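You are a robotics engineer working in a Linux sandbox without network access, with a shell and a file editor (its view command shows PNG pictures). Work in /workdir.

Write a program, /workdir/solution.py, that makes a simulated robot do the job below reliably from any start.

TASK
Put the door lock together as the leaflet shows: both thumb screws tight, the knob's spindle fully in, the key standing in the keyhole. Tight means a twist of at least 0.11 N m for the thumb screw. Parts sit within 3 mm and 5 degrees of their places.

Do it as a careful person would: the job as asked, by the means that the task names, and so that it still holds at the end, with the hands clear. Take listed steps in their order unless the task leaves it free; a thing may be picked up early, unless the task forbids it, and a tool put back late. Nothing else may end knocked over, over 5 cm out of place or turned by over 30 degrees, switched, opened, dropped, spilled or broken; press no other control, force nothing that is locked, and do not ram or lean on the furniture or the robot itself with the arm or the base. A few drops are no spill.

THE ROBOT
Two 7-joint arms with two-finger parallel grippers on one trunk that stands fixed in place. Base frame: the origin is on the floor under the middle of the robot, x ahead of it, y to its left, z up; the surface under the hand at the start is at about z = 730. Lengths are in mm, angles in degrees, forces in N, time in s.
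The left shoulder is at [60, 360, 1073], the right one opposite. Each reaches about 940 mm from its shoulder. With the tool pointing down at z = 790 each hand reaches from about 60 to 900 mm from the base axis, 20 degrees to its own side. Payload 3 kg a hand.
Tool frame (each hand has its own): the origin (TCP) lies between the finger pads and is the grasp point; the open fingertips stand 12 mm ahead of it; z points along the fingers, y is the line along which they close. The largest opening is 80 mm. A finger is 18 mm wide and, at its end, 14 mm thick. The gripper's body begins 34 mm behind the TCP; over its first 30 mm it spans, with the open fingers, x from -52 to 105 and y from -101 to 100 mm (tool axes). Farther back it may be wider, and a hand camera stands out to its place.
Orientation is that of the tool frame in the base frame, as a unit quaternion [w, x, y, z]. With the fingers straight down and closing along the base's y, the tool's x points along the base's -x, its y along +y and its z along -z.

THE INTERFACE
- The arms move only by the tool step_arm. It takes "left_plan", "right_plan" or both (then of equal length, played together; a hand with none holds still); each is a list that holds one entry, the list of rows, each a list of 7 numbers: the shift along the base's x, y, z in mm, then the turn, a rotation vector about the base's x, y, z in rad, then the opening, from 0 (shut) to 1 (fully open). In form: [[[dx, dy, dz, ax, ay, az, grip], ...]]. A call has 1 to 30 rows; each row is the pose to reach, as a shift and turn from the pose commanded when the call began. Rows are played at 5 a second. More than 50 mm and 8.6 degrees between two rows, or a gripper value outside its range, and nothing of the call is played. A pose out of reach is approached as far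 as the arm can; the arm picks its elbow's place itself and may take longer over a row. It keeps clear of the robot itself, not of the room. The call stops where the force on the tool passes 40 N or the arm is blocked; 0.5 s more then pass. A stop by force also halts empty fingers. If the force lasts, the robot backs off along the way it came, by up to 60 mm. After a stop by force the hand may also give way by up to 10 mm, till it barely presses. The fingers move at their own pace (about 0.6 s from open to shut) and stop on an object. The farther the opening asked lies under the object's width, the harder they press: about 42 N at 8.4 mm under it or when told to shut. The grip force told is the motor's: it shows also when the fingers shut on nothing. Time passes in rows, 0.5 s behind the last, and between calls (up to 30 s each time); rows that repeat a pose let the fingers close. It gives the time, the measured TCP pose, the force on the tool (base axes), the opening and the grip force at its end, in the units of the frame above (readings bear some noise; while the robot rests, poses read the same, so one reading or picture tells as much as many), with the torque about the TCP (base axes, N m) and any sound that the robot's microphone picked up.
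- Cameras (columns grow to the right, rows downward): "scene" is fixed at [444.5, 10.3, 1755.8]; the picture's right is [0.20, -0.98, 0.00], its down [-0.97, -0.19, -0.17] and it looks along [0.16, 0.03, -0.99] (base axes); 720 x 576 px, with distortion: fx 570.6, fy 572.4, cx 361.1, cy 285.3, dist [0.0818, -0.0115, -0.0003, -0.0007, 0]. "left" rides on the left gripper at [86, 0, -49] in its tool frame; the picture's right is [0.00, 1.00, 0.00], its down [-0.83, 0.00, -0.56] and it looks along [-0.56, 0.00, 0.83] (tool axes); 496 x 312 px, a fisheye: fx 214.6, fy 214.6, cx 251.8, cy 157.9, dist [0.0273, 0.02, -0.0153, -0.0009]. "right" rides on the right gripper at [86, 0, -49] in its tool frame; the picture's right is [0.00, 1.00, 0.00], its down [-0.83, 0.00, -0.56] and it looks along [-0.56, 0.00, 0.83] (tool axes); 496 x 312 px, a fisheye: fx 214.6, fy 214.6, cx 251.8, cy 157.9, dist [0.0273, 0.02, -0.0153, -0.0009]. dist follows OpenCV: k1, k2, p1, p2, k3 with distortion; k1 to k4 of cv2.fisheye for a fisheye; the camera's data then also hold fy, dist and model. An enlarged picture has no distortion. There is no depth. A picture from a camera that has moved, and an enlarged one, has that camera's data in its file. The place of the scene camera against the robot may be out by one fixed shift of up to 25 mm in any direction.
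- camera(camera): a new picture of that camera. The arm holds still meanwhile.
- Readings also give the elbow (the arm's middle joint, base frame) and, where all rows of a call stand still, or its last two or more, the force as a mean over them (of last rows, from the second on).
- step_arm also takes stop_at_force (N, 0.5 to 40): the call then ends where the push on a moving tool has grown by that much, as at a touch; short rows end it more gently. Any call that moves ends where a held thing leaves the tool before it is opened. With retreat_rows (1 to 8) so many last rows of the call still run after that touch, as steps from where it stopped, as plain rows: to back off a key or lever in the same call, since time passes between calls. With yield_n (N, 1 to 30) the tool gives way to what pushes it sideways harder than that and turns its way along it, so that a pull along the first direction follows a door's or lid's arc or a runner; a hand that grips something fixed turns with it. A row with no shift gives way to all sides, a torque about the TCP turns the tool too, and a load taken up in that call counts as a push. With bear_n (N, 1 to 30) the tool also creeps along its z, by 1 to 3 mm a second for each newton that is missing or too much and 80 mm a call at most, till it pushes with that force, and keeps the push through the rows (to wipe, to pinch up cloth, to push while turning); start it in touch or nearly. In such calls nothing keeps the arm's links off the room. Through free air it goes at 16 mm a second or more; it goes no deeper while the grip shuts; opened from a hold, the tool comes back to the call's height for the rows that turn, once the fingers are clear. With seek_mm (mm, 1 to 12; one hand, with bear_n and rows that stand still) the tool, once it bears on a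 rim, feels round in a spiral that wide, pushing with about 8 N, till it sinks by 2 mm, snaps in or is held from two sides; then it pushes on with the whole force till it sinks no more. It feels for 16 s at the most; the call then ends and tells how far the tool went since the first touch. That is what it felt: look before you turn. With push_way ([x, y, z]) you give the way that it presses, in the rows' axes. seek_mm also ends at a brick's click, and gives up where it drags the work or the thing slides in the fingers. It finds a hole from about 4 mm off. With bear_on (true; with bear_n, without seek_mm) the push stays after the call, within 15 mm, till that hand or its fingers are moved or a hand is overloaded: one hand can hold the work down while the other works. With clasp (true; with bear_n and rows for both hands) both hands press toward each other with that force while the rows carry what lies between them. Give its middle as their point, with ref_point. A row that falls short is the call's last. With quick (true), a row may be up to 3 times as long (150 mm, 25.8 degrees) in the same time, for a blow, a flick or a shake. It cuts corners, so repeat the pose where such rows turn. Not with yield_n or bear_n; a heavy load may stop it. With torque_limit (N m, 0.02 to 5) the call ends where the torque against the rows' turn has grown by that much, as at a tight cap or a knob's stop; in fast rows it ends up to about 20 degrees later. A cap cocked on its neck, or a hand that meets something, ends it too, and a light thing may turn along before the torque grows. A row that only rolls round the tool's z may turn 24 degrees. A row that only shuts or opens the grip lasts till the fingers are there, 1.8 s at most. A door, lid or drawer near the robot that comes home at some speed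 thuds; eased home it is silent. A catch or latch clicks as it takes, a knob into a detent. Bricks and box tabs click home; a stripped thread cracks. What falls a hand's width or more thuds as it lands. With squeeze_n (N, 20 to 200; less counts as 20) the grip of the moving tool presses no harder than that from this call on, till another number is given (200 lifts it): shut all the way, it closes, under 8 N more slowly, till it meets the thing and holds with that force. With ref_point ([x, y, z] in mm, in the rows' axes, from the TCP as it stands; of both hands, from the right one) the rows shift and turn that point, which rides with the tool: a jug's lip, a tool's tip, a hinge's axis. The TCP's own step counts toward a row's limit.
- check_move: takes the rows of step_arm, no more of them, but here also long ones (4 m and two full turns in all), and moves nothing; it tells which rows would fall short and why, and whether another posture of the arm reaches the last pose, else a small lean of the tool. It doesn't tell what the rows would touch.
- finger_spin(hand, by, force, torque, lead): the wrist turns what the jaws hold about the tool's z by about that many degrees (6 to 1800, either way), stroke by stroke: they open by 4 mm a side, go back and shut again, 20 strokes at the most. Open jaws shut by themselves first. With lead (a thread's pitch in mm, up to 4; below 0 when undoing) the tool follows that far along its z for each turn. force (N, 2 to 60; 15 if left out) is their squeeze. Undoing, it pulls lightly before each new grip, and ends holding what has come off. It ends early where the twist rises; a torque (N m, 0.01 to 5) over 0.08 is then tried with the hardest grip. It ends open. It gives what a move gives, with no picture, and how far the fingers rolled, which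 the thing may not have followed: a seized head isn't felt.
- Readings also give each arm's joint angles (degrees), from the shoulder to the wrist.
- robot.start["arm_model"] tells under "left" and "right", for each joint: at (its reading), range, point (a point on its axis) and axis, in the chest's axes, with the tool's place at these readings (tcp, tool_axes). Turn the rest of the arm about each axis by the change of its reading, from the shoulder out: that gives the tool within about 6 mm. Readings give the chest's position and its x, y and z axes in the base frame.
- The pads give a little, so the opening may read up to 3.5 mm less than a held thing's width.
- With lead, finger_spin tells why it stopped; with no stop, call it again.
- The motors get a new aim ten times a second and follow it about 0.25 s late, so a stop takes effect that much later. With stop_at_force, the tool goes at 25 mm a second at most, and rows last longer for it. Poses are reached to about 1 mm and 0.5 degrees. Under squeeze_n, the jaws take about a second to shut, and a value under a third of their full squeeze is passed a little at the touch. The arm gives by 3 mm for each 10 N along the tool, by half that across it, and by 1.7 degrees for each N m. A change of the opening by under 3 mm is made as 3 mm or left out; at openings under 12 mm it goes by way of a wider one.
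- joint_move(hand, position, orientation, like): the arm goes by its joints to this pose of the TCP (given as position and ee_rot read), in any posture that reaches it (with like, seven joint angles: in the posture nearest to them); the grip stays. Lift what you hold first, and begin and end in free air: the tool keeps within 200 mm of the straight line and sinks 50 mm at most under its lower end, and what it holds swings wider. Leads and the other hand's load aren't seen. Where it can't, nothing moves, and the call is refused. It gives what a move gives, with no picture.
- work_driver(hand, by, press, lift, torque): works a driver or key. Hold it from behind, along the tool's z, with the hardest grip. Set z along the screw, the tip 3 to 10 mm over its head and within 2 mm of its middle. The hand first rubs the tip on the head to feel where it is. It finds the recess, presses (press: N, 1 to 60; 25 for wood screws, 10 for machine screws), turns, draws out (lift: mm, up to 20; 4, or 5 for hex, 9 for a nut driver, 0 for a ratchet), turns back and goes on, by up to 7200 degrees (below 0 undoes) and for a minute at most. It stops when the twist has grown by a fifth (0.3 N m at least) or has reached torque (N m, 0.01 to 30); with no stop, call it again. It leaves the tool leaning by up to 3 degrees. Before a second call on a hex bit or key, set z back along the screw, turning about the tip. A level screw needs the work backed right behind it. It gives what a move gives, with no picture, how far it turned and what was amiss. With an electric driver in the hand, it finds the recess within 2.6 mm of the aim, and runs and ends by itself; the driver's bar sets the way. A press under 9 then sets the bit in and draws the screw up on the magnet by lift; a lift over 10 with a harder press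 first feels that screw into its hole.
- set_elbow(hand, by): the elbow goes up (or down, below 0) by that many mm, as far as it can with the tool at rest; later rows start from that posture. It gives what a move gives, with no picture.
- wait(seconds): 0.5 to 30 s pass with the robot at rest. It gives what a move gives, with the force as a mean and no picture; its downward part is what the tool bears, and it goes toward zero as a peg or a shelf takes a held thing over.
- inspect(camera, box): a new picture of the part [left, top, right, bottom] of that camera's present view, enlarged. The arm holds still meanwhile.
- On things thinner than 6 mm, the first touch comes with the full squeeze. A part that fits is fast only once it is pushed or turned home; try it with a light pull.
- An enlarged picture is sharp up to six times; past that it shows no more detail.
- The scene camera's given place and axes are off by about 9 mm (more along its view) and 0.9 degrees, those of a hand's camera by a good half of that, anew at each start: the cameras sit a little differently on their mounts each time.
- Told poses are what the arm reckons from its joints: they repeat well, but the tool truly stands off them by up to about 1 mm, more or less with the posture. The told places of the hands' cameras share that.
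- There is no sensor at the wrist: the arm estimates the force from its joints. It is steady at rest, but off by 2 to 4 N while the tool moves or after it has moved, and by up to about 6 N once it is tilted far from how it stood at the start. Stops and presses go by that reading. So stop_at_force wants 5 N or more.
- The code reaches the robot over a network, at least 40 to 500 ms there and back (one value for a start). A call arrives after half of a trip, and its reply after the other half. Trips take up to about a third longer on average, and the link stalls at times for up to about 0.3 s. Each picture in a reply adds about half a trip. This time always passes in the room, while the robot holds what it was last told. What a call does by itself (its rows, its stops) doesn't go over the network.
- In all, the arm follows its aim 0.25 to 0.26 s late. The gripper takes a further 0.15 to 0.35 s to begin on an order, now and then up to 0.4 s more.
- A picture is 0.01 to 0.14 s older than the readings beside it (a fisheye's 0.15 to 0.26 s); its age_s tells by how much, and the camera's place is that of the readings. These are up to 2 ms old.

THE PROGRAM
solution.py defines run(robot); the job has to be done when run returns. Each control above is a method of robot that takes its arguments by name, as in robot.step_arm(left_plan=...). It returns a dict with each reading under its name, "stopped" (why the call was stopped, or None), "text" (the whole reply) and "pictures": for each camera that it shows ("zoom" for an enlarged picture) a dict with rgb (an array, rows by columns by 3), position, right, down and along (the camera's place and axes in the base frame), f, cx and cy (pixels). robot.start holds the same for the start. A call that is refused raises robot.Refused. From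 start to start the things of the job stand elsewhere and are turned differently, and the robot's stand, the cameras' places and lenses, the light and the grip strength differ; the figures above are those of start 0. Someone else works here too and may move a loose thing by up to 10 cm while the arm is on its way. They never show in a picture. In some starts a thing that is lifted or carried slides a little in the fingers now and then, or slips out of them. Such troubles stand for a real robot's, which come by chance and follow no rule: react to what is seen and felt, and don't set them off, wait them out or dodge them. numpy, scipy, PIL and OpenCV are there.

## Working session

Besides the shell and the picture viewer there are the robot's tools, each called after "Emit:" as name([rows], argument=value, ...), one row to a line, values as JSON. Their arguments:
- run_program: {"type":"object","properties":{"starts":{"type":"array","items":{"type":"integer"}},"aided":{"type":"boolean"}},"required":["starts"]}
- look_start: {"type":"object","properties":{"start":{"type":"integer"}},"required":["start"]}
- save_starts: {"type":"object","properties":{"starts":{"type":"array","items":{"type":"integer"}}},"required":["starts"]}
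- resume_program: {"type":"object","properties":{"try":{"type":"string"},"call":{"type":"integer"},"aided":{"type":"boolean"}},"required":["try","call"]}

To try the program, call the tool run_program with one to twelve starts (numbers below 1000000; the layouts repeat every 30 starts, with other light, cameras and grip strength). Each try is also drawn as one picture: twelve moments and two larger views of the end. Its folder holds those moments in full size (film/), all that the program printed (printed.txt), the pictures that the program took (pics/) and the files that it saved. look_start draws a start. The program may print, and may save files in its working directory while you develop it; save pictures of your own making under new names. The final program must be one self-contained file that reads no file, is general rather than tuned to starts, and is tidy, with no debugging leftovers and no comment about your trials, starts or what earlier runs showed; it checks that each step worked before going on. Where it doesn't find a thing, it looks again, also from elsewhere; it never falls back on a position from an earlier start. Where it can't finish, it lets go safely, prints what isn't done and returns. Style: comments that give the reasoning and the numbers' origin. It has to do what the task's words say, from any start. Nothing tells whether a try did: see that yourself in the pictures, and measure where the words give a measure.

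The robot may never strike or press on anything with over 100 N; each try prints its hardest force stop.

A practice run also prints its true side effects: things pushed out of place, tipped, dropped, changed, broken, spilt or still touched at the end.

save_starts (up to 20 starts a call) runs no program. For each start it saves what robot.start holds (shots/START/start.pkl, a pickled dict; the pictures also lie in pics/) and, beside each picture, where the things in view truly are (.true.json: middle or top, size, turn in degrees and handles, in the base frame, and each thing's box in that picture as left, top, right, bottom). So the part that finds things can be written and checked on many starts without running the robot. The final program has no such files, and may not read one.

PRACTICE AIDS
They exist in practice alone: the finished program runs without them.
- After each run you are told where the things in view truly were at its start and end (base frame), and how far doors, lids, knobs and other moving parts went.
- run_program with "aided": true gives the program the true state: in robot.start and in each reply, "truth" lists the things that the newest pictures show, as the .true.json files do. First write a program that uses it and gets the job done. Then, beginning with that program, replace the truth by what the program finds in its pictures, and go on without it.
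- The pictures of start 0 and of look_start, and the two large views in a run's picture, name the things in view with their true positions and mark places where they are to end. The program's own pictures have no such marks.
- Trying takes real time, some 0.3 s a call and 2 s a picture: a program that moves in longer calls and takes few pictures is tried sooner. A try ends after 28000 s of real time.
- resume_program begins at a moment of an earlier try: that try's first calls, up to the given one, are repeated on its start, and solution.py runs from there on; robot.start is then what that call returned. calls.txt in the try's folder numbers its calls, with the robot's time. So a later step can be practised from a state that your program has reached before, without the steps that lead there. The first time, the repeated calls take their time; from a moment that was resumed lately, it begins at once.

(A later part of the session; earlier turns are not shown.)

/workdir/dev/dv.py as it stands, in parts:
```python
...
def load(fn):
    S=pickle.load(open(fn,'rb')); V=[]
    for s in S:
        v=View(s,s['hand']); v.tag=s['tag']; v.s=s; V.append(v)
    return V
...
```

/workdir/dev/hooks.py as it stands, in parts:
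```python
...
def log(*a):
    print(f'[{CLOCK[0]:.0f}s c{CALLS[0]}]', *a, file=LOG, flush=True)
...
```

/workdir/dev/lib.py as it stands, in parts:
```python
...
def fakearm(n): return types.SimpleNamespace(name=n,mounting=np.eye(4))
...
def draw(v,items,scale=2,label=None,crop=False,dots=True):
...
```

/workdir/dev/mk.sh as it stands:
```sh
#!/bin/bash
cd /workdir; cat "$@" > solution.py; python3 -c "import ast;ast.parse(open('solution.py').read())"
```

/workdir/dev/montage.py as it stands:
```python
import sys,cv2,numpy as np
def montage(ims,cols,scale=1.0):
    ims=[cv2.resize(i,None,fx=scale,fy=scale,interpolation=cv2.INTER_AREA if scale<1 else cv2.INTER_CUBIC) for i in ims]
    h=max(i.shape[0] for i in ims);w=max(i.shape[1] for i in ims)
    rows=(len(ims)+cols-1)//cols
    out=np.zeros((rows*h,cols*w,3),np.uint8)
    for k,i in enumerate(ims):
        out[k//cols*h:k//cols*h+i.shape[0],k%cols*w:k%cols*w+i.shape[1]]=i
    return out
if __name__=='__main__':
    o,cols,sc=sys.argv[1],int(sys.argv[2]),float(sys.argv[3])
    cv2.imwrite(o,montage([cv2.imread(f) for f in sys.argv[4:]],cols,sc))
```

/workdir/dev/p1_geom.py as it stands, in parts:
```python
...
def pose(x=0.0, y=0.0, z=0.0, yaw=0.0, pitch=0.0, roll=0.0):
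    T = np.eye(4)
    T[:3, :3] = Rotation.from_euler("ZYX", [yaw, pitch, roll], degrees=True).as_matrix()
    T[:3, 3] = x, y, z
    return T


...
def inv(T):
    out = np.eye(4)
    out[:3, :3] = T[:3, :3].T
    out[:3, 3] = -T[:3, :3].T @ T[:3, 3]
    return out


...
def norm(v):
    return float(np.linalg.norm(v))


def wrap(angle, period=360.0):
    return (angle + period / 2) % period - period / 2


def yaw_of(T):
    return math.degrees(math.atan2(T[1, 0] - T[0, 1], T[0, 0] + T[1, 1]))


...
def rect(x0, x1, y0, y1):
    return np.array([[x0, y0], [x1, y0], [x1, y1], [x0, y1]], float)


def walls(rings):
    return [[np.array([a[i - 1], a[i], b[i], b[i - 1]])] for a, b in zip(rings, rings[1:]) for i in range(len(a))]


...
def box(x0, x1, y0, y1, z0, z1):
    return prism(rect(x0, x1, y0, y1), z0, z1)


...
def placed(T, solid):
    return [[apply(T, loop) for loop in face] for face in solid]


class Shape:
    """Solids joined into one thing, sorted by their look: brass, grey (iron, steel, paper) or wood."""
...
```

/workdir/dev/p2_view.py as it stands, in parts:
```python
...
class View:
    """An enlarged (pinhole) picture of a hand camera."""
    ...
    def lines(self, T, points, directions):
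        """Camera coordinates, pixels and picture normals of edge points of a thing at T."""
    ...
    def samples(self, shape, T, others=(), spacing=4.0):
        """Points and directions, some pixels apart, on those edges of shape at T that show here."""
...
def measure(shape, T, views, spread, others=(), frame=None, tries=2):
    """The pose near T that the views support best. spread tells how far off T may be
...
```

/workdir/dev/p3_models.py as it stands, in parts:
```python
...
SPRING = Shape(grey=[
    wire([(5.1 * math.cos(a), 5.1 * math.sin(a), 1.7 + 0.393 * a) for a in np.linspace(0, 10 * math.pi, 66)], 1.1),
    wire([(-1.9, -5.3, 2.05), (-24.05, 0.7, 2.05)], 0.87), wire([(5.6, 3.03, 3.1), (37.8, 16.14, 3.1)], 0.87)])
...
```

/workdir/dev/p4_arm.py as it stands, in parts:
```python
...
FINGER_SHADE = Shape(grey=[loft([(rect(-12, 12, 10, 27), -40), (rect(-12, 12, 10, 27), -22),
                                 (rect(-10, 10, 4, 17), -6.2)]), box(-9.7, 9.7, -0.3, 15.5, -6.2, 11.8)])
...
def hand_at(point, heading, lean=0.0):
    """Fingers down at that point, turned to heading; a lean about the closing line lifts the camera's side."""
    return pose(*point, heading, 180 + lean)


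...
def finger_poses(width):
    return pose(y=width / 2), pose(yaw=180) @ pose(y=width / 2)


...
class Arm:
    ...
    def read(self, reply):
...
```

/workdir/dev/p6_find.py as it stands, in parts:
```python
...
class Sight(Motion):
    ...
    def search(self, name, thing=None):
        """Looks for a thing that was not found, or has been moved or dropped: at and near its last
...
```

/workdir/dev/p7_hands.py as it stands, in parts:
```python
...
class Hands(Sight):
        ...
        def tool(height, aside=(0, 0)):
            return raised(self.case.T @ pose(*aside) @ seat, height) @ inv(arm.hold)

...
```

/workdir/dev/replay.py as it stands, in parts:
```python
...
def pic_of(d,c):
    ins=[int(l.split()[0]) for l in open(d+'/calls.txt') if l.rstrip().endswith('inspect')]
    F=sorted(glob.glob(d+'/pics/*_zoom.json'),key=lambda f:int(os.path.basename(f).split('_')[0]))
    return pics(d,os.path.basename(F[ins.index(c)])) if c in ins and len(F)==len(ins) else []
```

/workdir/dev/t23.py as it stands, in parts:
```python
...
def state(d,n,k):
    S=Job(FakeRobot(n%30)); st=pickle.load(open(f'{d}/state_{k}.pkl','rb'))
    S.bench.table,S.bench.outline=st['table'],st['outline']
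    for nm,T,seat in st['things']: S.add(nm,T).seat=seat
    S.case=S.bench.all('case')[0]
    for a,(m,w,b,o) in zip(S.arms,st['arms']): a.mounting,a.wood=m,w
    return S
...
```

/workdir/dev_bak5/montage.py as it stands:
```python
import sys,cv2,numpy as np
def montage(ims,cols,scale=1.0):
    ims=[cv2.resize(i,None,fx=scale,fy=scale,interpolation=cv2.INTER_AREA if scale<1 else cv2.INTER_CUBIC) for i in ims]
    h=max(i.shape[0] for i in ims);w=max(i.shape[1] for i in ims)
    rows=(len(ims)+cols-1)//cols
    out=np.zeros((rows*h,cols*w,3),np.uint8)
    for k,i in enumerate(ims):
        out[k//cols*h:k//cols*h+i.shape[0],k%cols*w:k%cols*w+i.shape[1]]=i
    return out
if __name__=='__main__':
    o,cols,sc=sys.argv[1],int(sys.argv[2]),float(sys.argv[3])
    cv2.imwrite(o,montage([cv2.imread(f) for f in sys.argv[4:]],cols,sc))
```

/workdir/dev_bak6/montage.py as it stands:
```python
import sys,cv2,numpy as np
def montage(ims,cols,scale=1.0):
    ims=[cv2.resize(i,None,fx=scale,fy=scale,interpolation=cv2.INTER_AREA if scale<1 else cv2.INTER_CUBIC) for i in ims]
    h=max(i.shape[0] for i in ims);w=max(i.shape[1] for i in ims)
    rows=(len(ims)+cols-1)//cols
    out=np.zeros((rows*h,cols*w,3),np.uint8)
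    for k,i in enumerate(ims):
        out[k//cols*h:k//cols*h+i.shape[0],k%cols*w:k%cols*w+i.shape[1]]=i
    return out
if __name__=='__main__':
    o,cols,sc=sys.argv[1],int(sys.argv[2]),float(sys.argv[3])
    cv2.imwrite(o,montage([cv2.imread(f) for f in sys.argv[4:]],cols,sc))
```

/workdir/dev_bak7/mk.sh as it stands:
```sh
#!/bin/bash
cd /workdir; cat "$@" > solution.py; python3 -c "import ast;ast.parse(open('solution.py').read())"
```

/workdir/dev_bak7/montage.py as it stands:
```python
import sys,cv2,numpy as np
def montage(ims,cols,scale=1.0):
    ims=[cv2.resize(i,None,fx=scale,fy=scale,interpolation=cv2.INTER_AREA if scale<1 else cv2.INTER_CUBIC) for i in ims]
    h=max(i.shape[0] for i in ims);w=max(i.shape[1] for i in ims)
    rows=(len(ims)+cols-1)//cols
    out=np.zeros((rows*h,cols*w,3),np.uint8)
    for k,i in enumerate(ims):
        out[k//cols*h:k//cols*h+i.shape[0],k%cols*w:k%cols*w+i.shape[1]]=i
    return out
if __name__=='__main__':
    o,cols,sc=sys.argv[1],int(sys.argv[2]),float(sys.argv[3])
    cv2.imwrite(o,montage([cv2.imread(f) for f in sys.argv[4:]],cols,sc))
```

View /workdir/out/m.png

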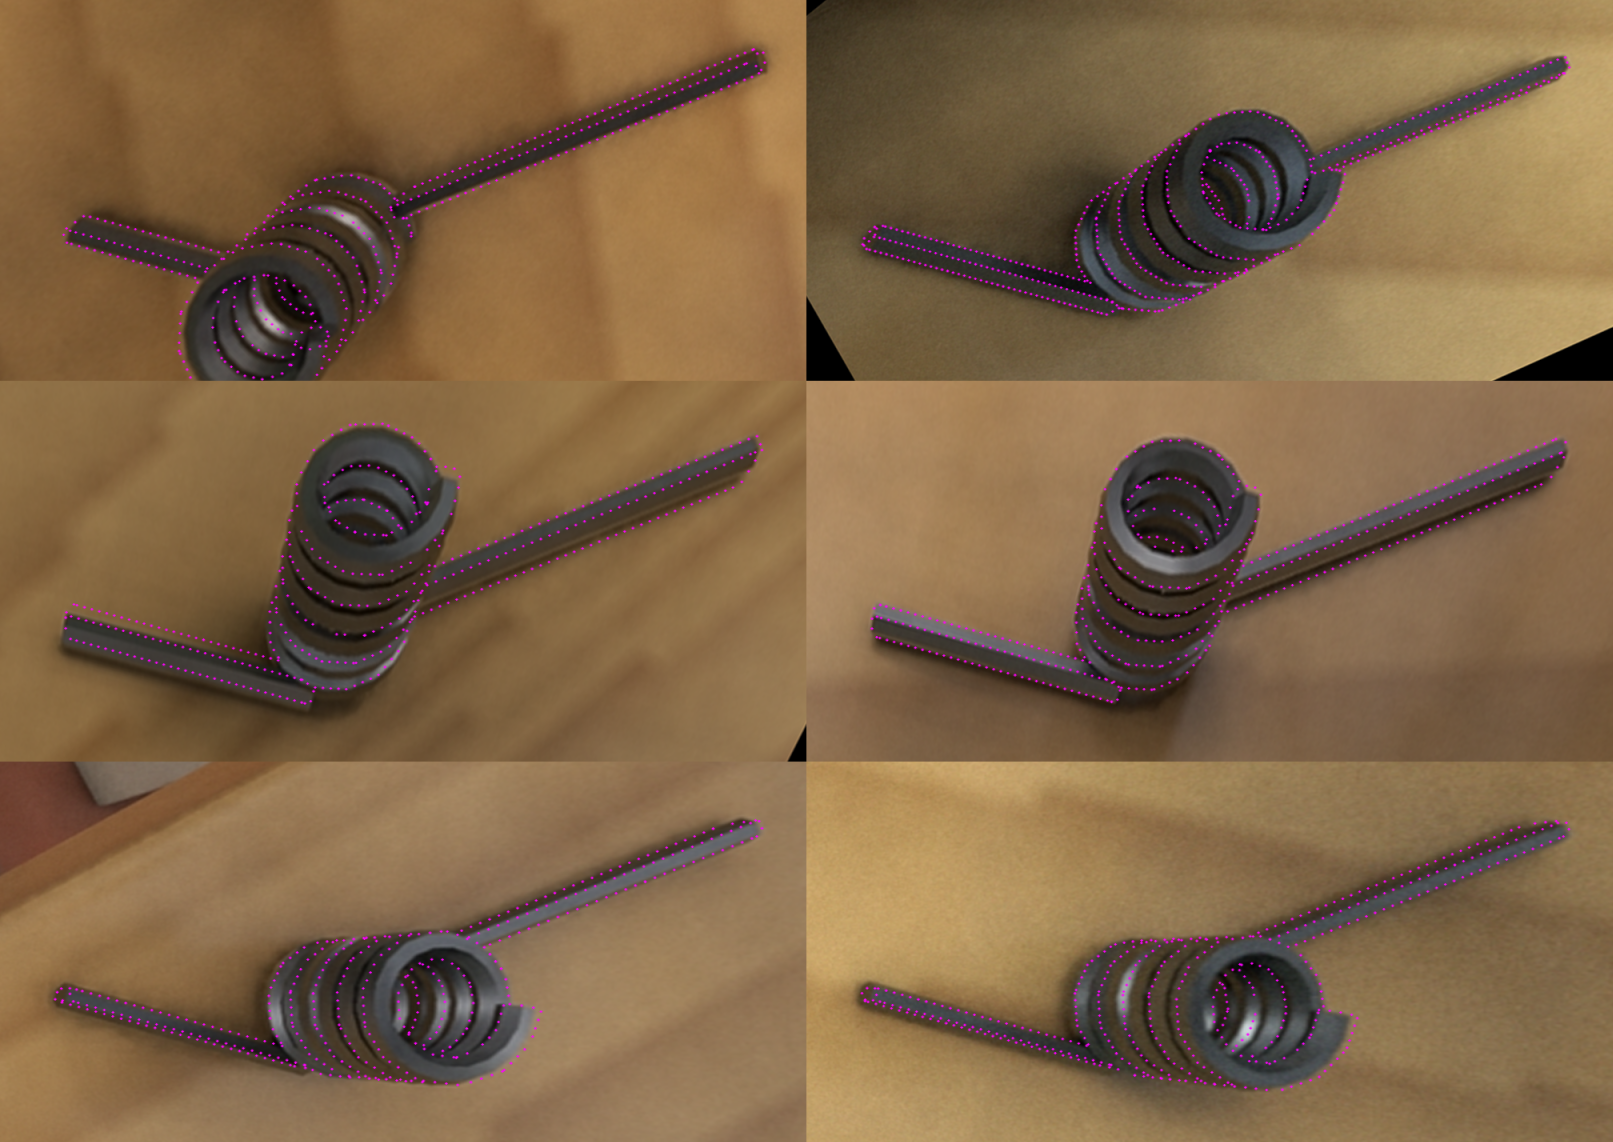

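```bash
cd /workdir && cat > dev/t25.py <<'E'
exec(open('/workdir/dev/t23.py').read().split("if __name__")[0])
D=pickle.load(open('/workdir/out/spr.pkl','rb')); data=[]
for n,V,T,t in D:
    vs=[View(dict(rgb=rgb,f=f,cx=c[0],cy=c[1],right=cam[:3,0],down=cam[:3,1],along=cam[:3,2],position=cam[:3,3]),fakearm('l')) for rgb,f,c,cam in V]
    data.append([n,vs[1:],T,t['yaw']])
    d=glob.glob(f'/workdir/runs/03[03]_start{n}')[0]; S=state(d,n,6); txt=open(d+'/log.txt').read()
    m=re.search(r'== spring (\w+).*grasp \[([^\]]*)\] \[([^\]]*)\]',txt); arm=S.arms[m.group(1)=='right']
    g=hand_at(list(map(float,m.group(2).split())),float(m.group(3).split()[-1]))
    for c in list(dict.fromkeys(re.findall(r'c(\d+)\]   fit \d+ spring hand',txt)))[:2]:
        v=View(pic_of(d,int(c))[0],arm); v.blockers=[(FINGER_SHADE,v.tool@T) for T in finger_poses(11)]
        T=v.tool@inv(g); f=measure(SPRING,T,[v],(1,1,1,0.5,0.5,3),tries=4); data.append([n,[v],f.T,None])
def bar(path,hw,hh):
    path=np.array(path,float); rings=[]
    for point,run in zip(path,np.gradient(path,axis=0)):
        side=np.cross(run,[0,0,1]); rings.append(point+rect(-hw,hw,-hh,hh)@[side/norm(side),[0,0,1]])
    return walls(rings)+[[rings[0][::-1]],[rings[-1]]]
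def coil(p): return bar([(p[0]*math.cos(a),p[0]*math.sin(a),p[1]+p[2]*a/2/np.pi) for a in np.linspace(0,10*math.pi+p[5]/5,81)],p[3],p[4])
def leg(yaw,off,x0,x1,hw,z0,z1): return placed(pose(yaw=yaw),box(x0,x1,off-hw,off+hw,z0,z1))
# coil R z0 pitch hw hh end | short yaw off x0 x1 | long yaw off x1 | hw z0 z1
P=np.array([5.05,1.7,2.47,0.75,0.9,0, 164.65,5.14,0.45,23.5, 22.05,0.8,40.9, 0.6,0.8,2.8])
def full(P): return Shape(grey=[coil(P[:6]),leg(*P[6:10],*P[13:]),leg(P[10],P[11],5.5,P[12],*P[13:])])
def score(sh):
    tot=0;cnt=0
    for n,vs,T,t in data:
        v=vs[0]; p,d=v.samples(sh,T,(),4); _,uv,nm=v.lines(T,p,d)
        a,b=(cv2.remap(v.tone,np.float32(uv+k*nm)[None],None,cv2.INTER_LINEAR)[0] for k in (-1,1))
        g=np.linalg.norm(a-b,axis=1)/2; tot+=np.sqrt(g).sum(); cnt+=len(g)
    return tot/cnt
scale=np.array([1,1,0.25,1,1,2, 3,1,2,2, 2,1,2, 1,1,1]); I=np.eye(16)
dirs=[I[k]*scale[k] for k in range(16)]+[I[0]+I[3],I[0]-I[3],I[1]+I[4],I[1]-I[4],I[1]-0.3*I[2],3*I[6]-0.8*I[7],2*I[10]-0.9*I[11],I[14]+I[15]]
for it,step in enumerate((0.25,0.15,0.1,0.07,0.05)):
    sh=full(P); S=[]
    for e in data:
        f=measure(sh,e[2],e[1],(0.7,0.7,0.5,0.3,0.3,1.5),tries=4); e[2]=f.T; S.append((f.support,np.nan if e[3] is None else wrap(yaw_of(f.T)-e[3])))
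    S=np.array(S); print('support',S[:,0].mean(),S[:,0].min(),'yaw',S[::3,1],flush=True)
    best=score(sh)
    for dv in dirs:
        for s in (step,-step):
            sc=score(full(P+s*dv))
            if sc>best: best,P=sc,P+s*dv; break
    print(it,round(best,4),P,flush=True)
pickle.dump(P,open('/workdir/out/legs.pkl','wb')); sh=full(P)
ims=[cv2.resize(draw(e[1][0],[(sh,e[2])],2.2,e[0],True),None,fx=0.6,fy=0.6,interpolation=cv2.INTER_AREA) for e in data[3:15]]
for k,im in enumerate(ims): cv2.imwrite(f'/workdir/out/s{k}.png',im)
E
OMP_NUM_THREADS=1 timeout 575 python dev/t25.py && python dev/montage.py out/m.png 3 1 out/s{0..11}.png
```

```text
support 0.7026311705385594 0.6290847953627996 yaw [ 0.25 -1.11 -0.8  -0.23 -0.11  0.28 -0.21 -0.08 -0.11 -0.42 -0.41  0.18]
0 0.3357 [  5.3    1.7    2.47   0.5    0.9    0.   164.65   5.14   0.45  23.    21.55   1.03  40.4    0.6    0.8    2.8 ]
support 0.7171453842833609 0.6217057269420221 yaw [ 0.46 -1.04 -0.66 -0.34  0.07  0.43 -0.36  0.08 -0.22 -0.06 -0.25  0.22]
1 0.3422 [  5.3    1.7    2.47   0.5    0.9    0.   164.65   5.14   0.15  23.    21.55   1.03  40.7    0.6    0.95   2.65]
support 0.724347022621209 0.6229348752689754 yaw [ 0.33 -1.12 -0.38 -0.63  0.08  0.55 -0.45  0.05 -0.07  0.06 -0.31  0.08]
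2 0.3458 [  5.3    1.7    2.47   0.5    0.9    0.   164.65   5.14   0.15  23.2   21.35   1.12  40.9    0.6    0.85   2.65]
support 0.7230957406718606 0.6279811625652537 yaw [ 0.39 -1.05 -0.38 -0.56 -0.07 -0.01 -0.41  0.11  0.08 -0.11 -0.35  0.13]
3 0.3458 [  5.3    1.63   2.49   0.5    0.9    0.   164.65   5.14   0.29  23.06  21.35   1.12  40.9    0.6    0.85   2.65]
support 0.722908566029695 0.646545950656522 yaw [ 0.32 -1.12 -0.36 -0.62 -0.03  0.08 -0.41  0.04  0.18  0.2  -0.34  0.08]
4 0.346 [  5.3    1.73   2.46   0.5    0.95   0.   164.65   5.14   0.29  23.06  21.35   1.12  40.9    0.6    0.85   2.65]
```

View /workdir/out/m.png

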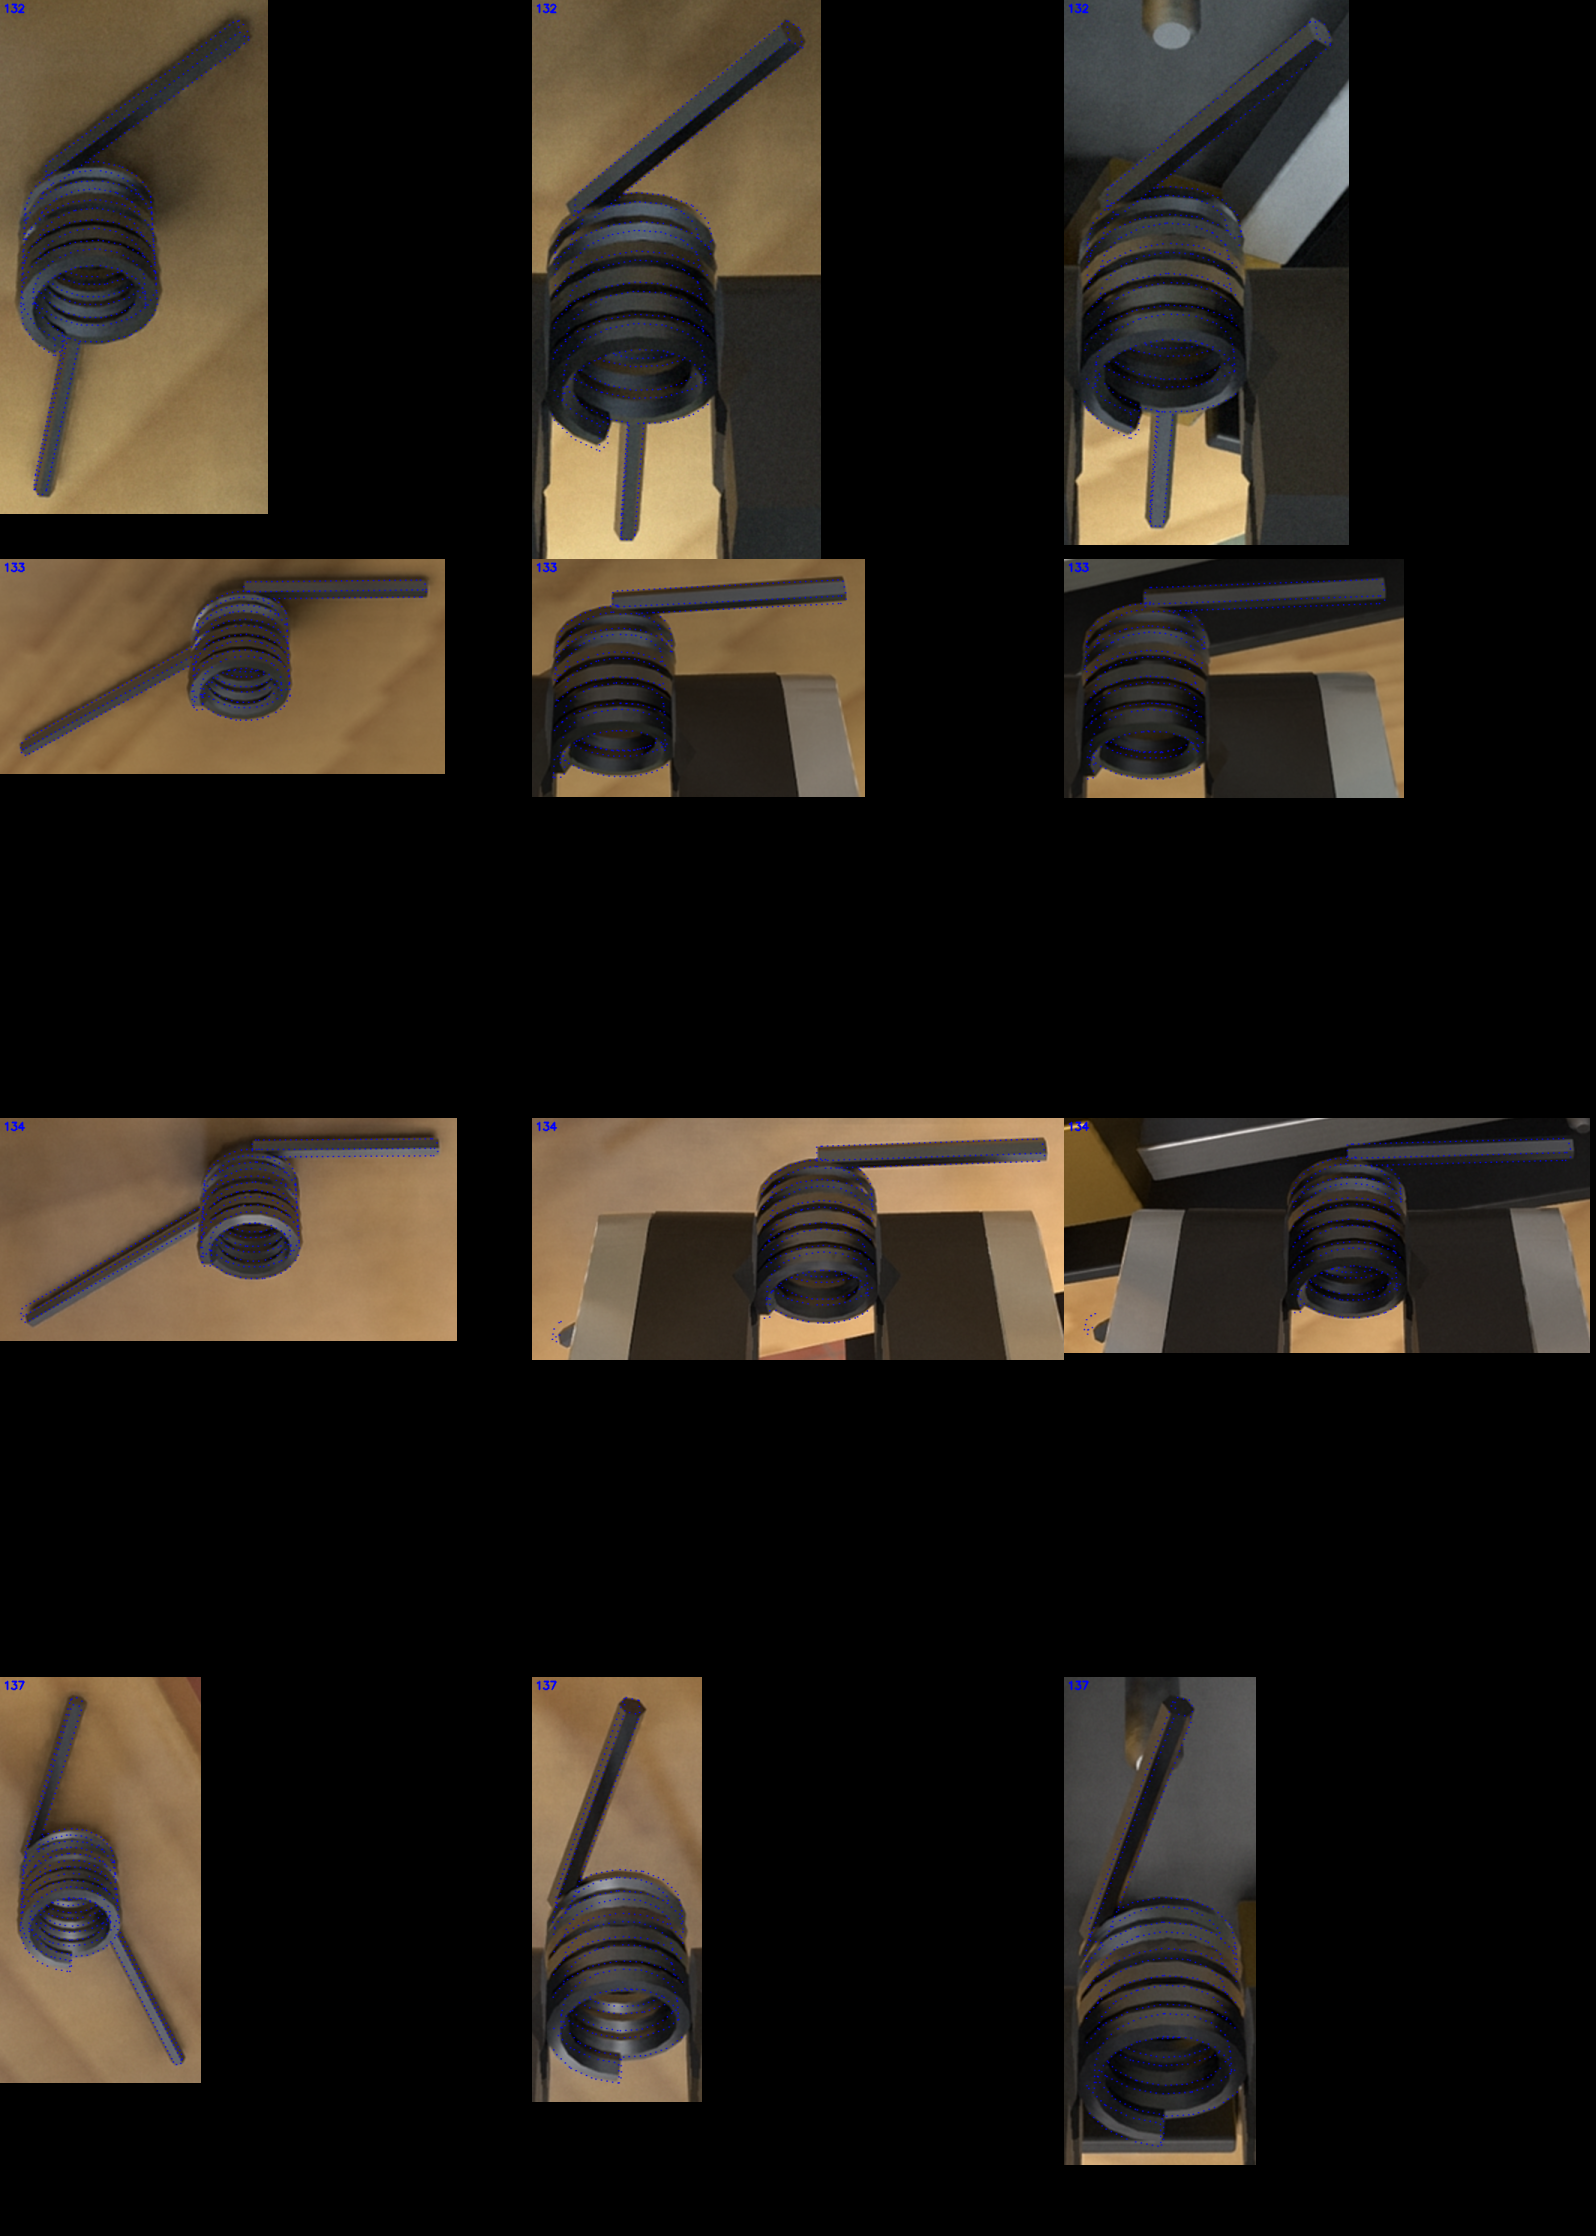

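```bash
cd /workdir; ls; ls dev; wc -l dev/p*.py; cat dev/all.sh
```

```text
dev
dev_bak5
dev_bak6
dev_bak7
out
pics
runs
shots
solution.py
start0
all.sh
base.py
cal
ckpt.py
devcal.py
drops.py
dv.py
e1.py
e10.py
e11.py
e12.py
e13.py
e14.py
e15.py
e16.py
e2.py
e3.py
e4.py
e5.py
e5b.py
e6.py
e7.py
e8.py
e9.py
fing0.pkl
fitf.py
fitm.py
he0.pkl
hooks.py
lib.py
mk.sh
montage.py
old_p7.py
old_view.py
orbit0.pkl
p1_geom.py
p2_view.py
p3_models.py
p4_arm.py
p5_plan.py
p6_find.py
p7_hands.py
p8_job.py
replay.py
st.pkl
survey0.pkl
t1.py
t10.py
t11.py
t12.py
t13.py
t14.py
t15.py
t16.py
t17.py
t18.py
t19.py
t19b.py
t2.py
t20.py
t21.py
t22.py
t23.py
t24.py
t25.py
t3.py
t4.py
t5.py
t6.py
t7.py
t8.py
t9.py
truth0.pkl
   234 dev/p1_geom.py
   388 dev/p2_view.py
    84 dev/p3_models.py
   235 dev/p4_arm.py
   363 dev/p5_plan.py
   420 dev/p6_find.py
   158 dev/p7_hands.py
   276 dev/p8_job.py
  2158 total
#!/bin/bash
cd /workdir; dev/mk.sh $(ls dev/p[1-9]_*.py) "$@"
```

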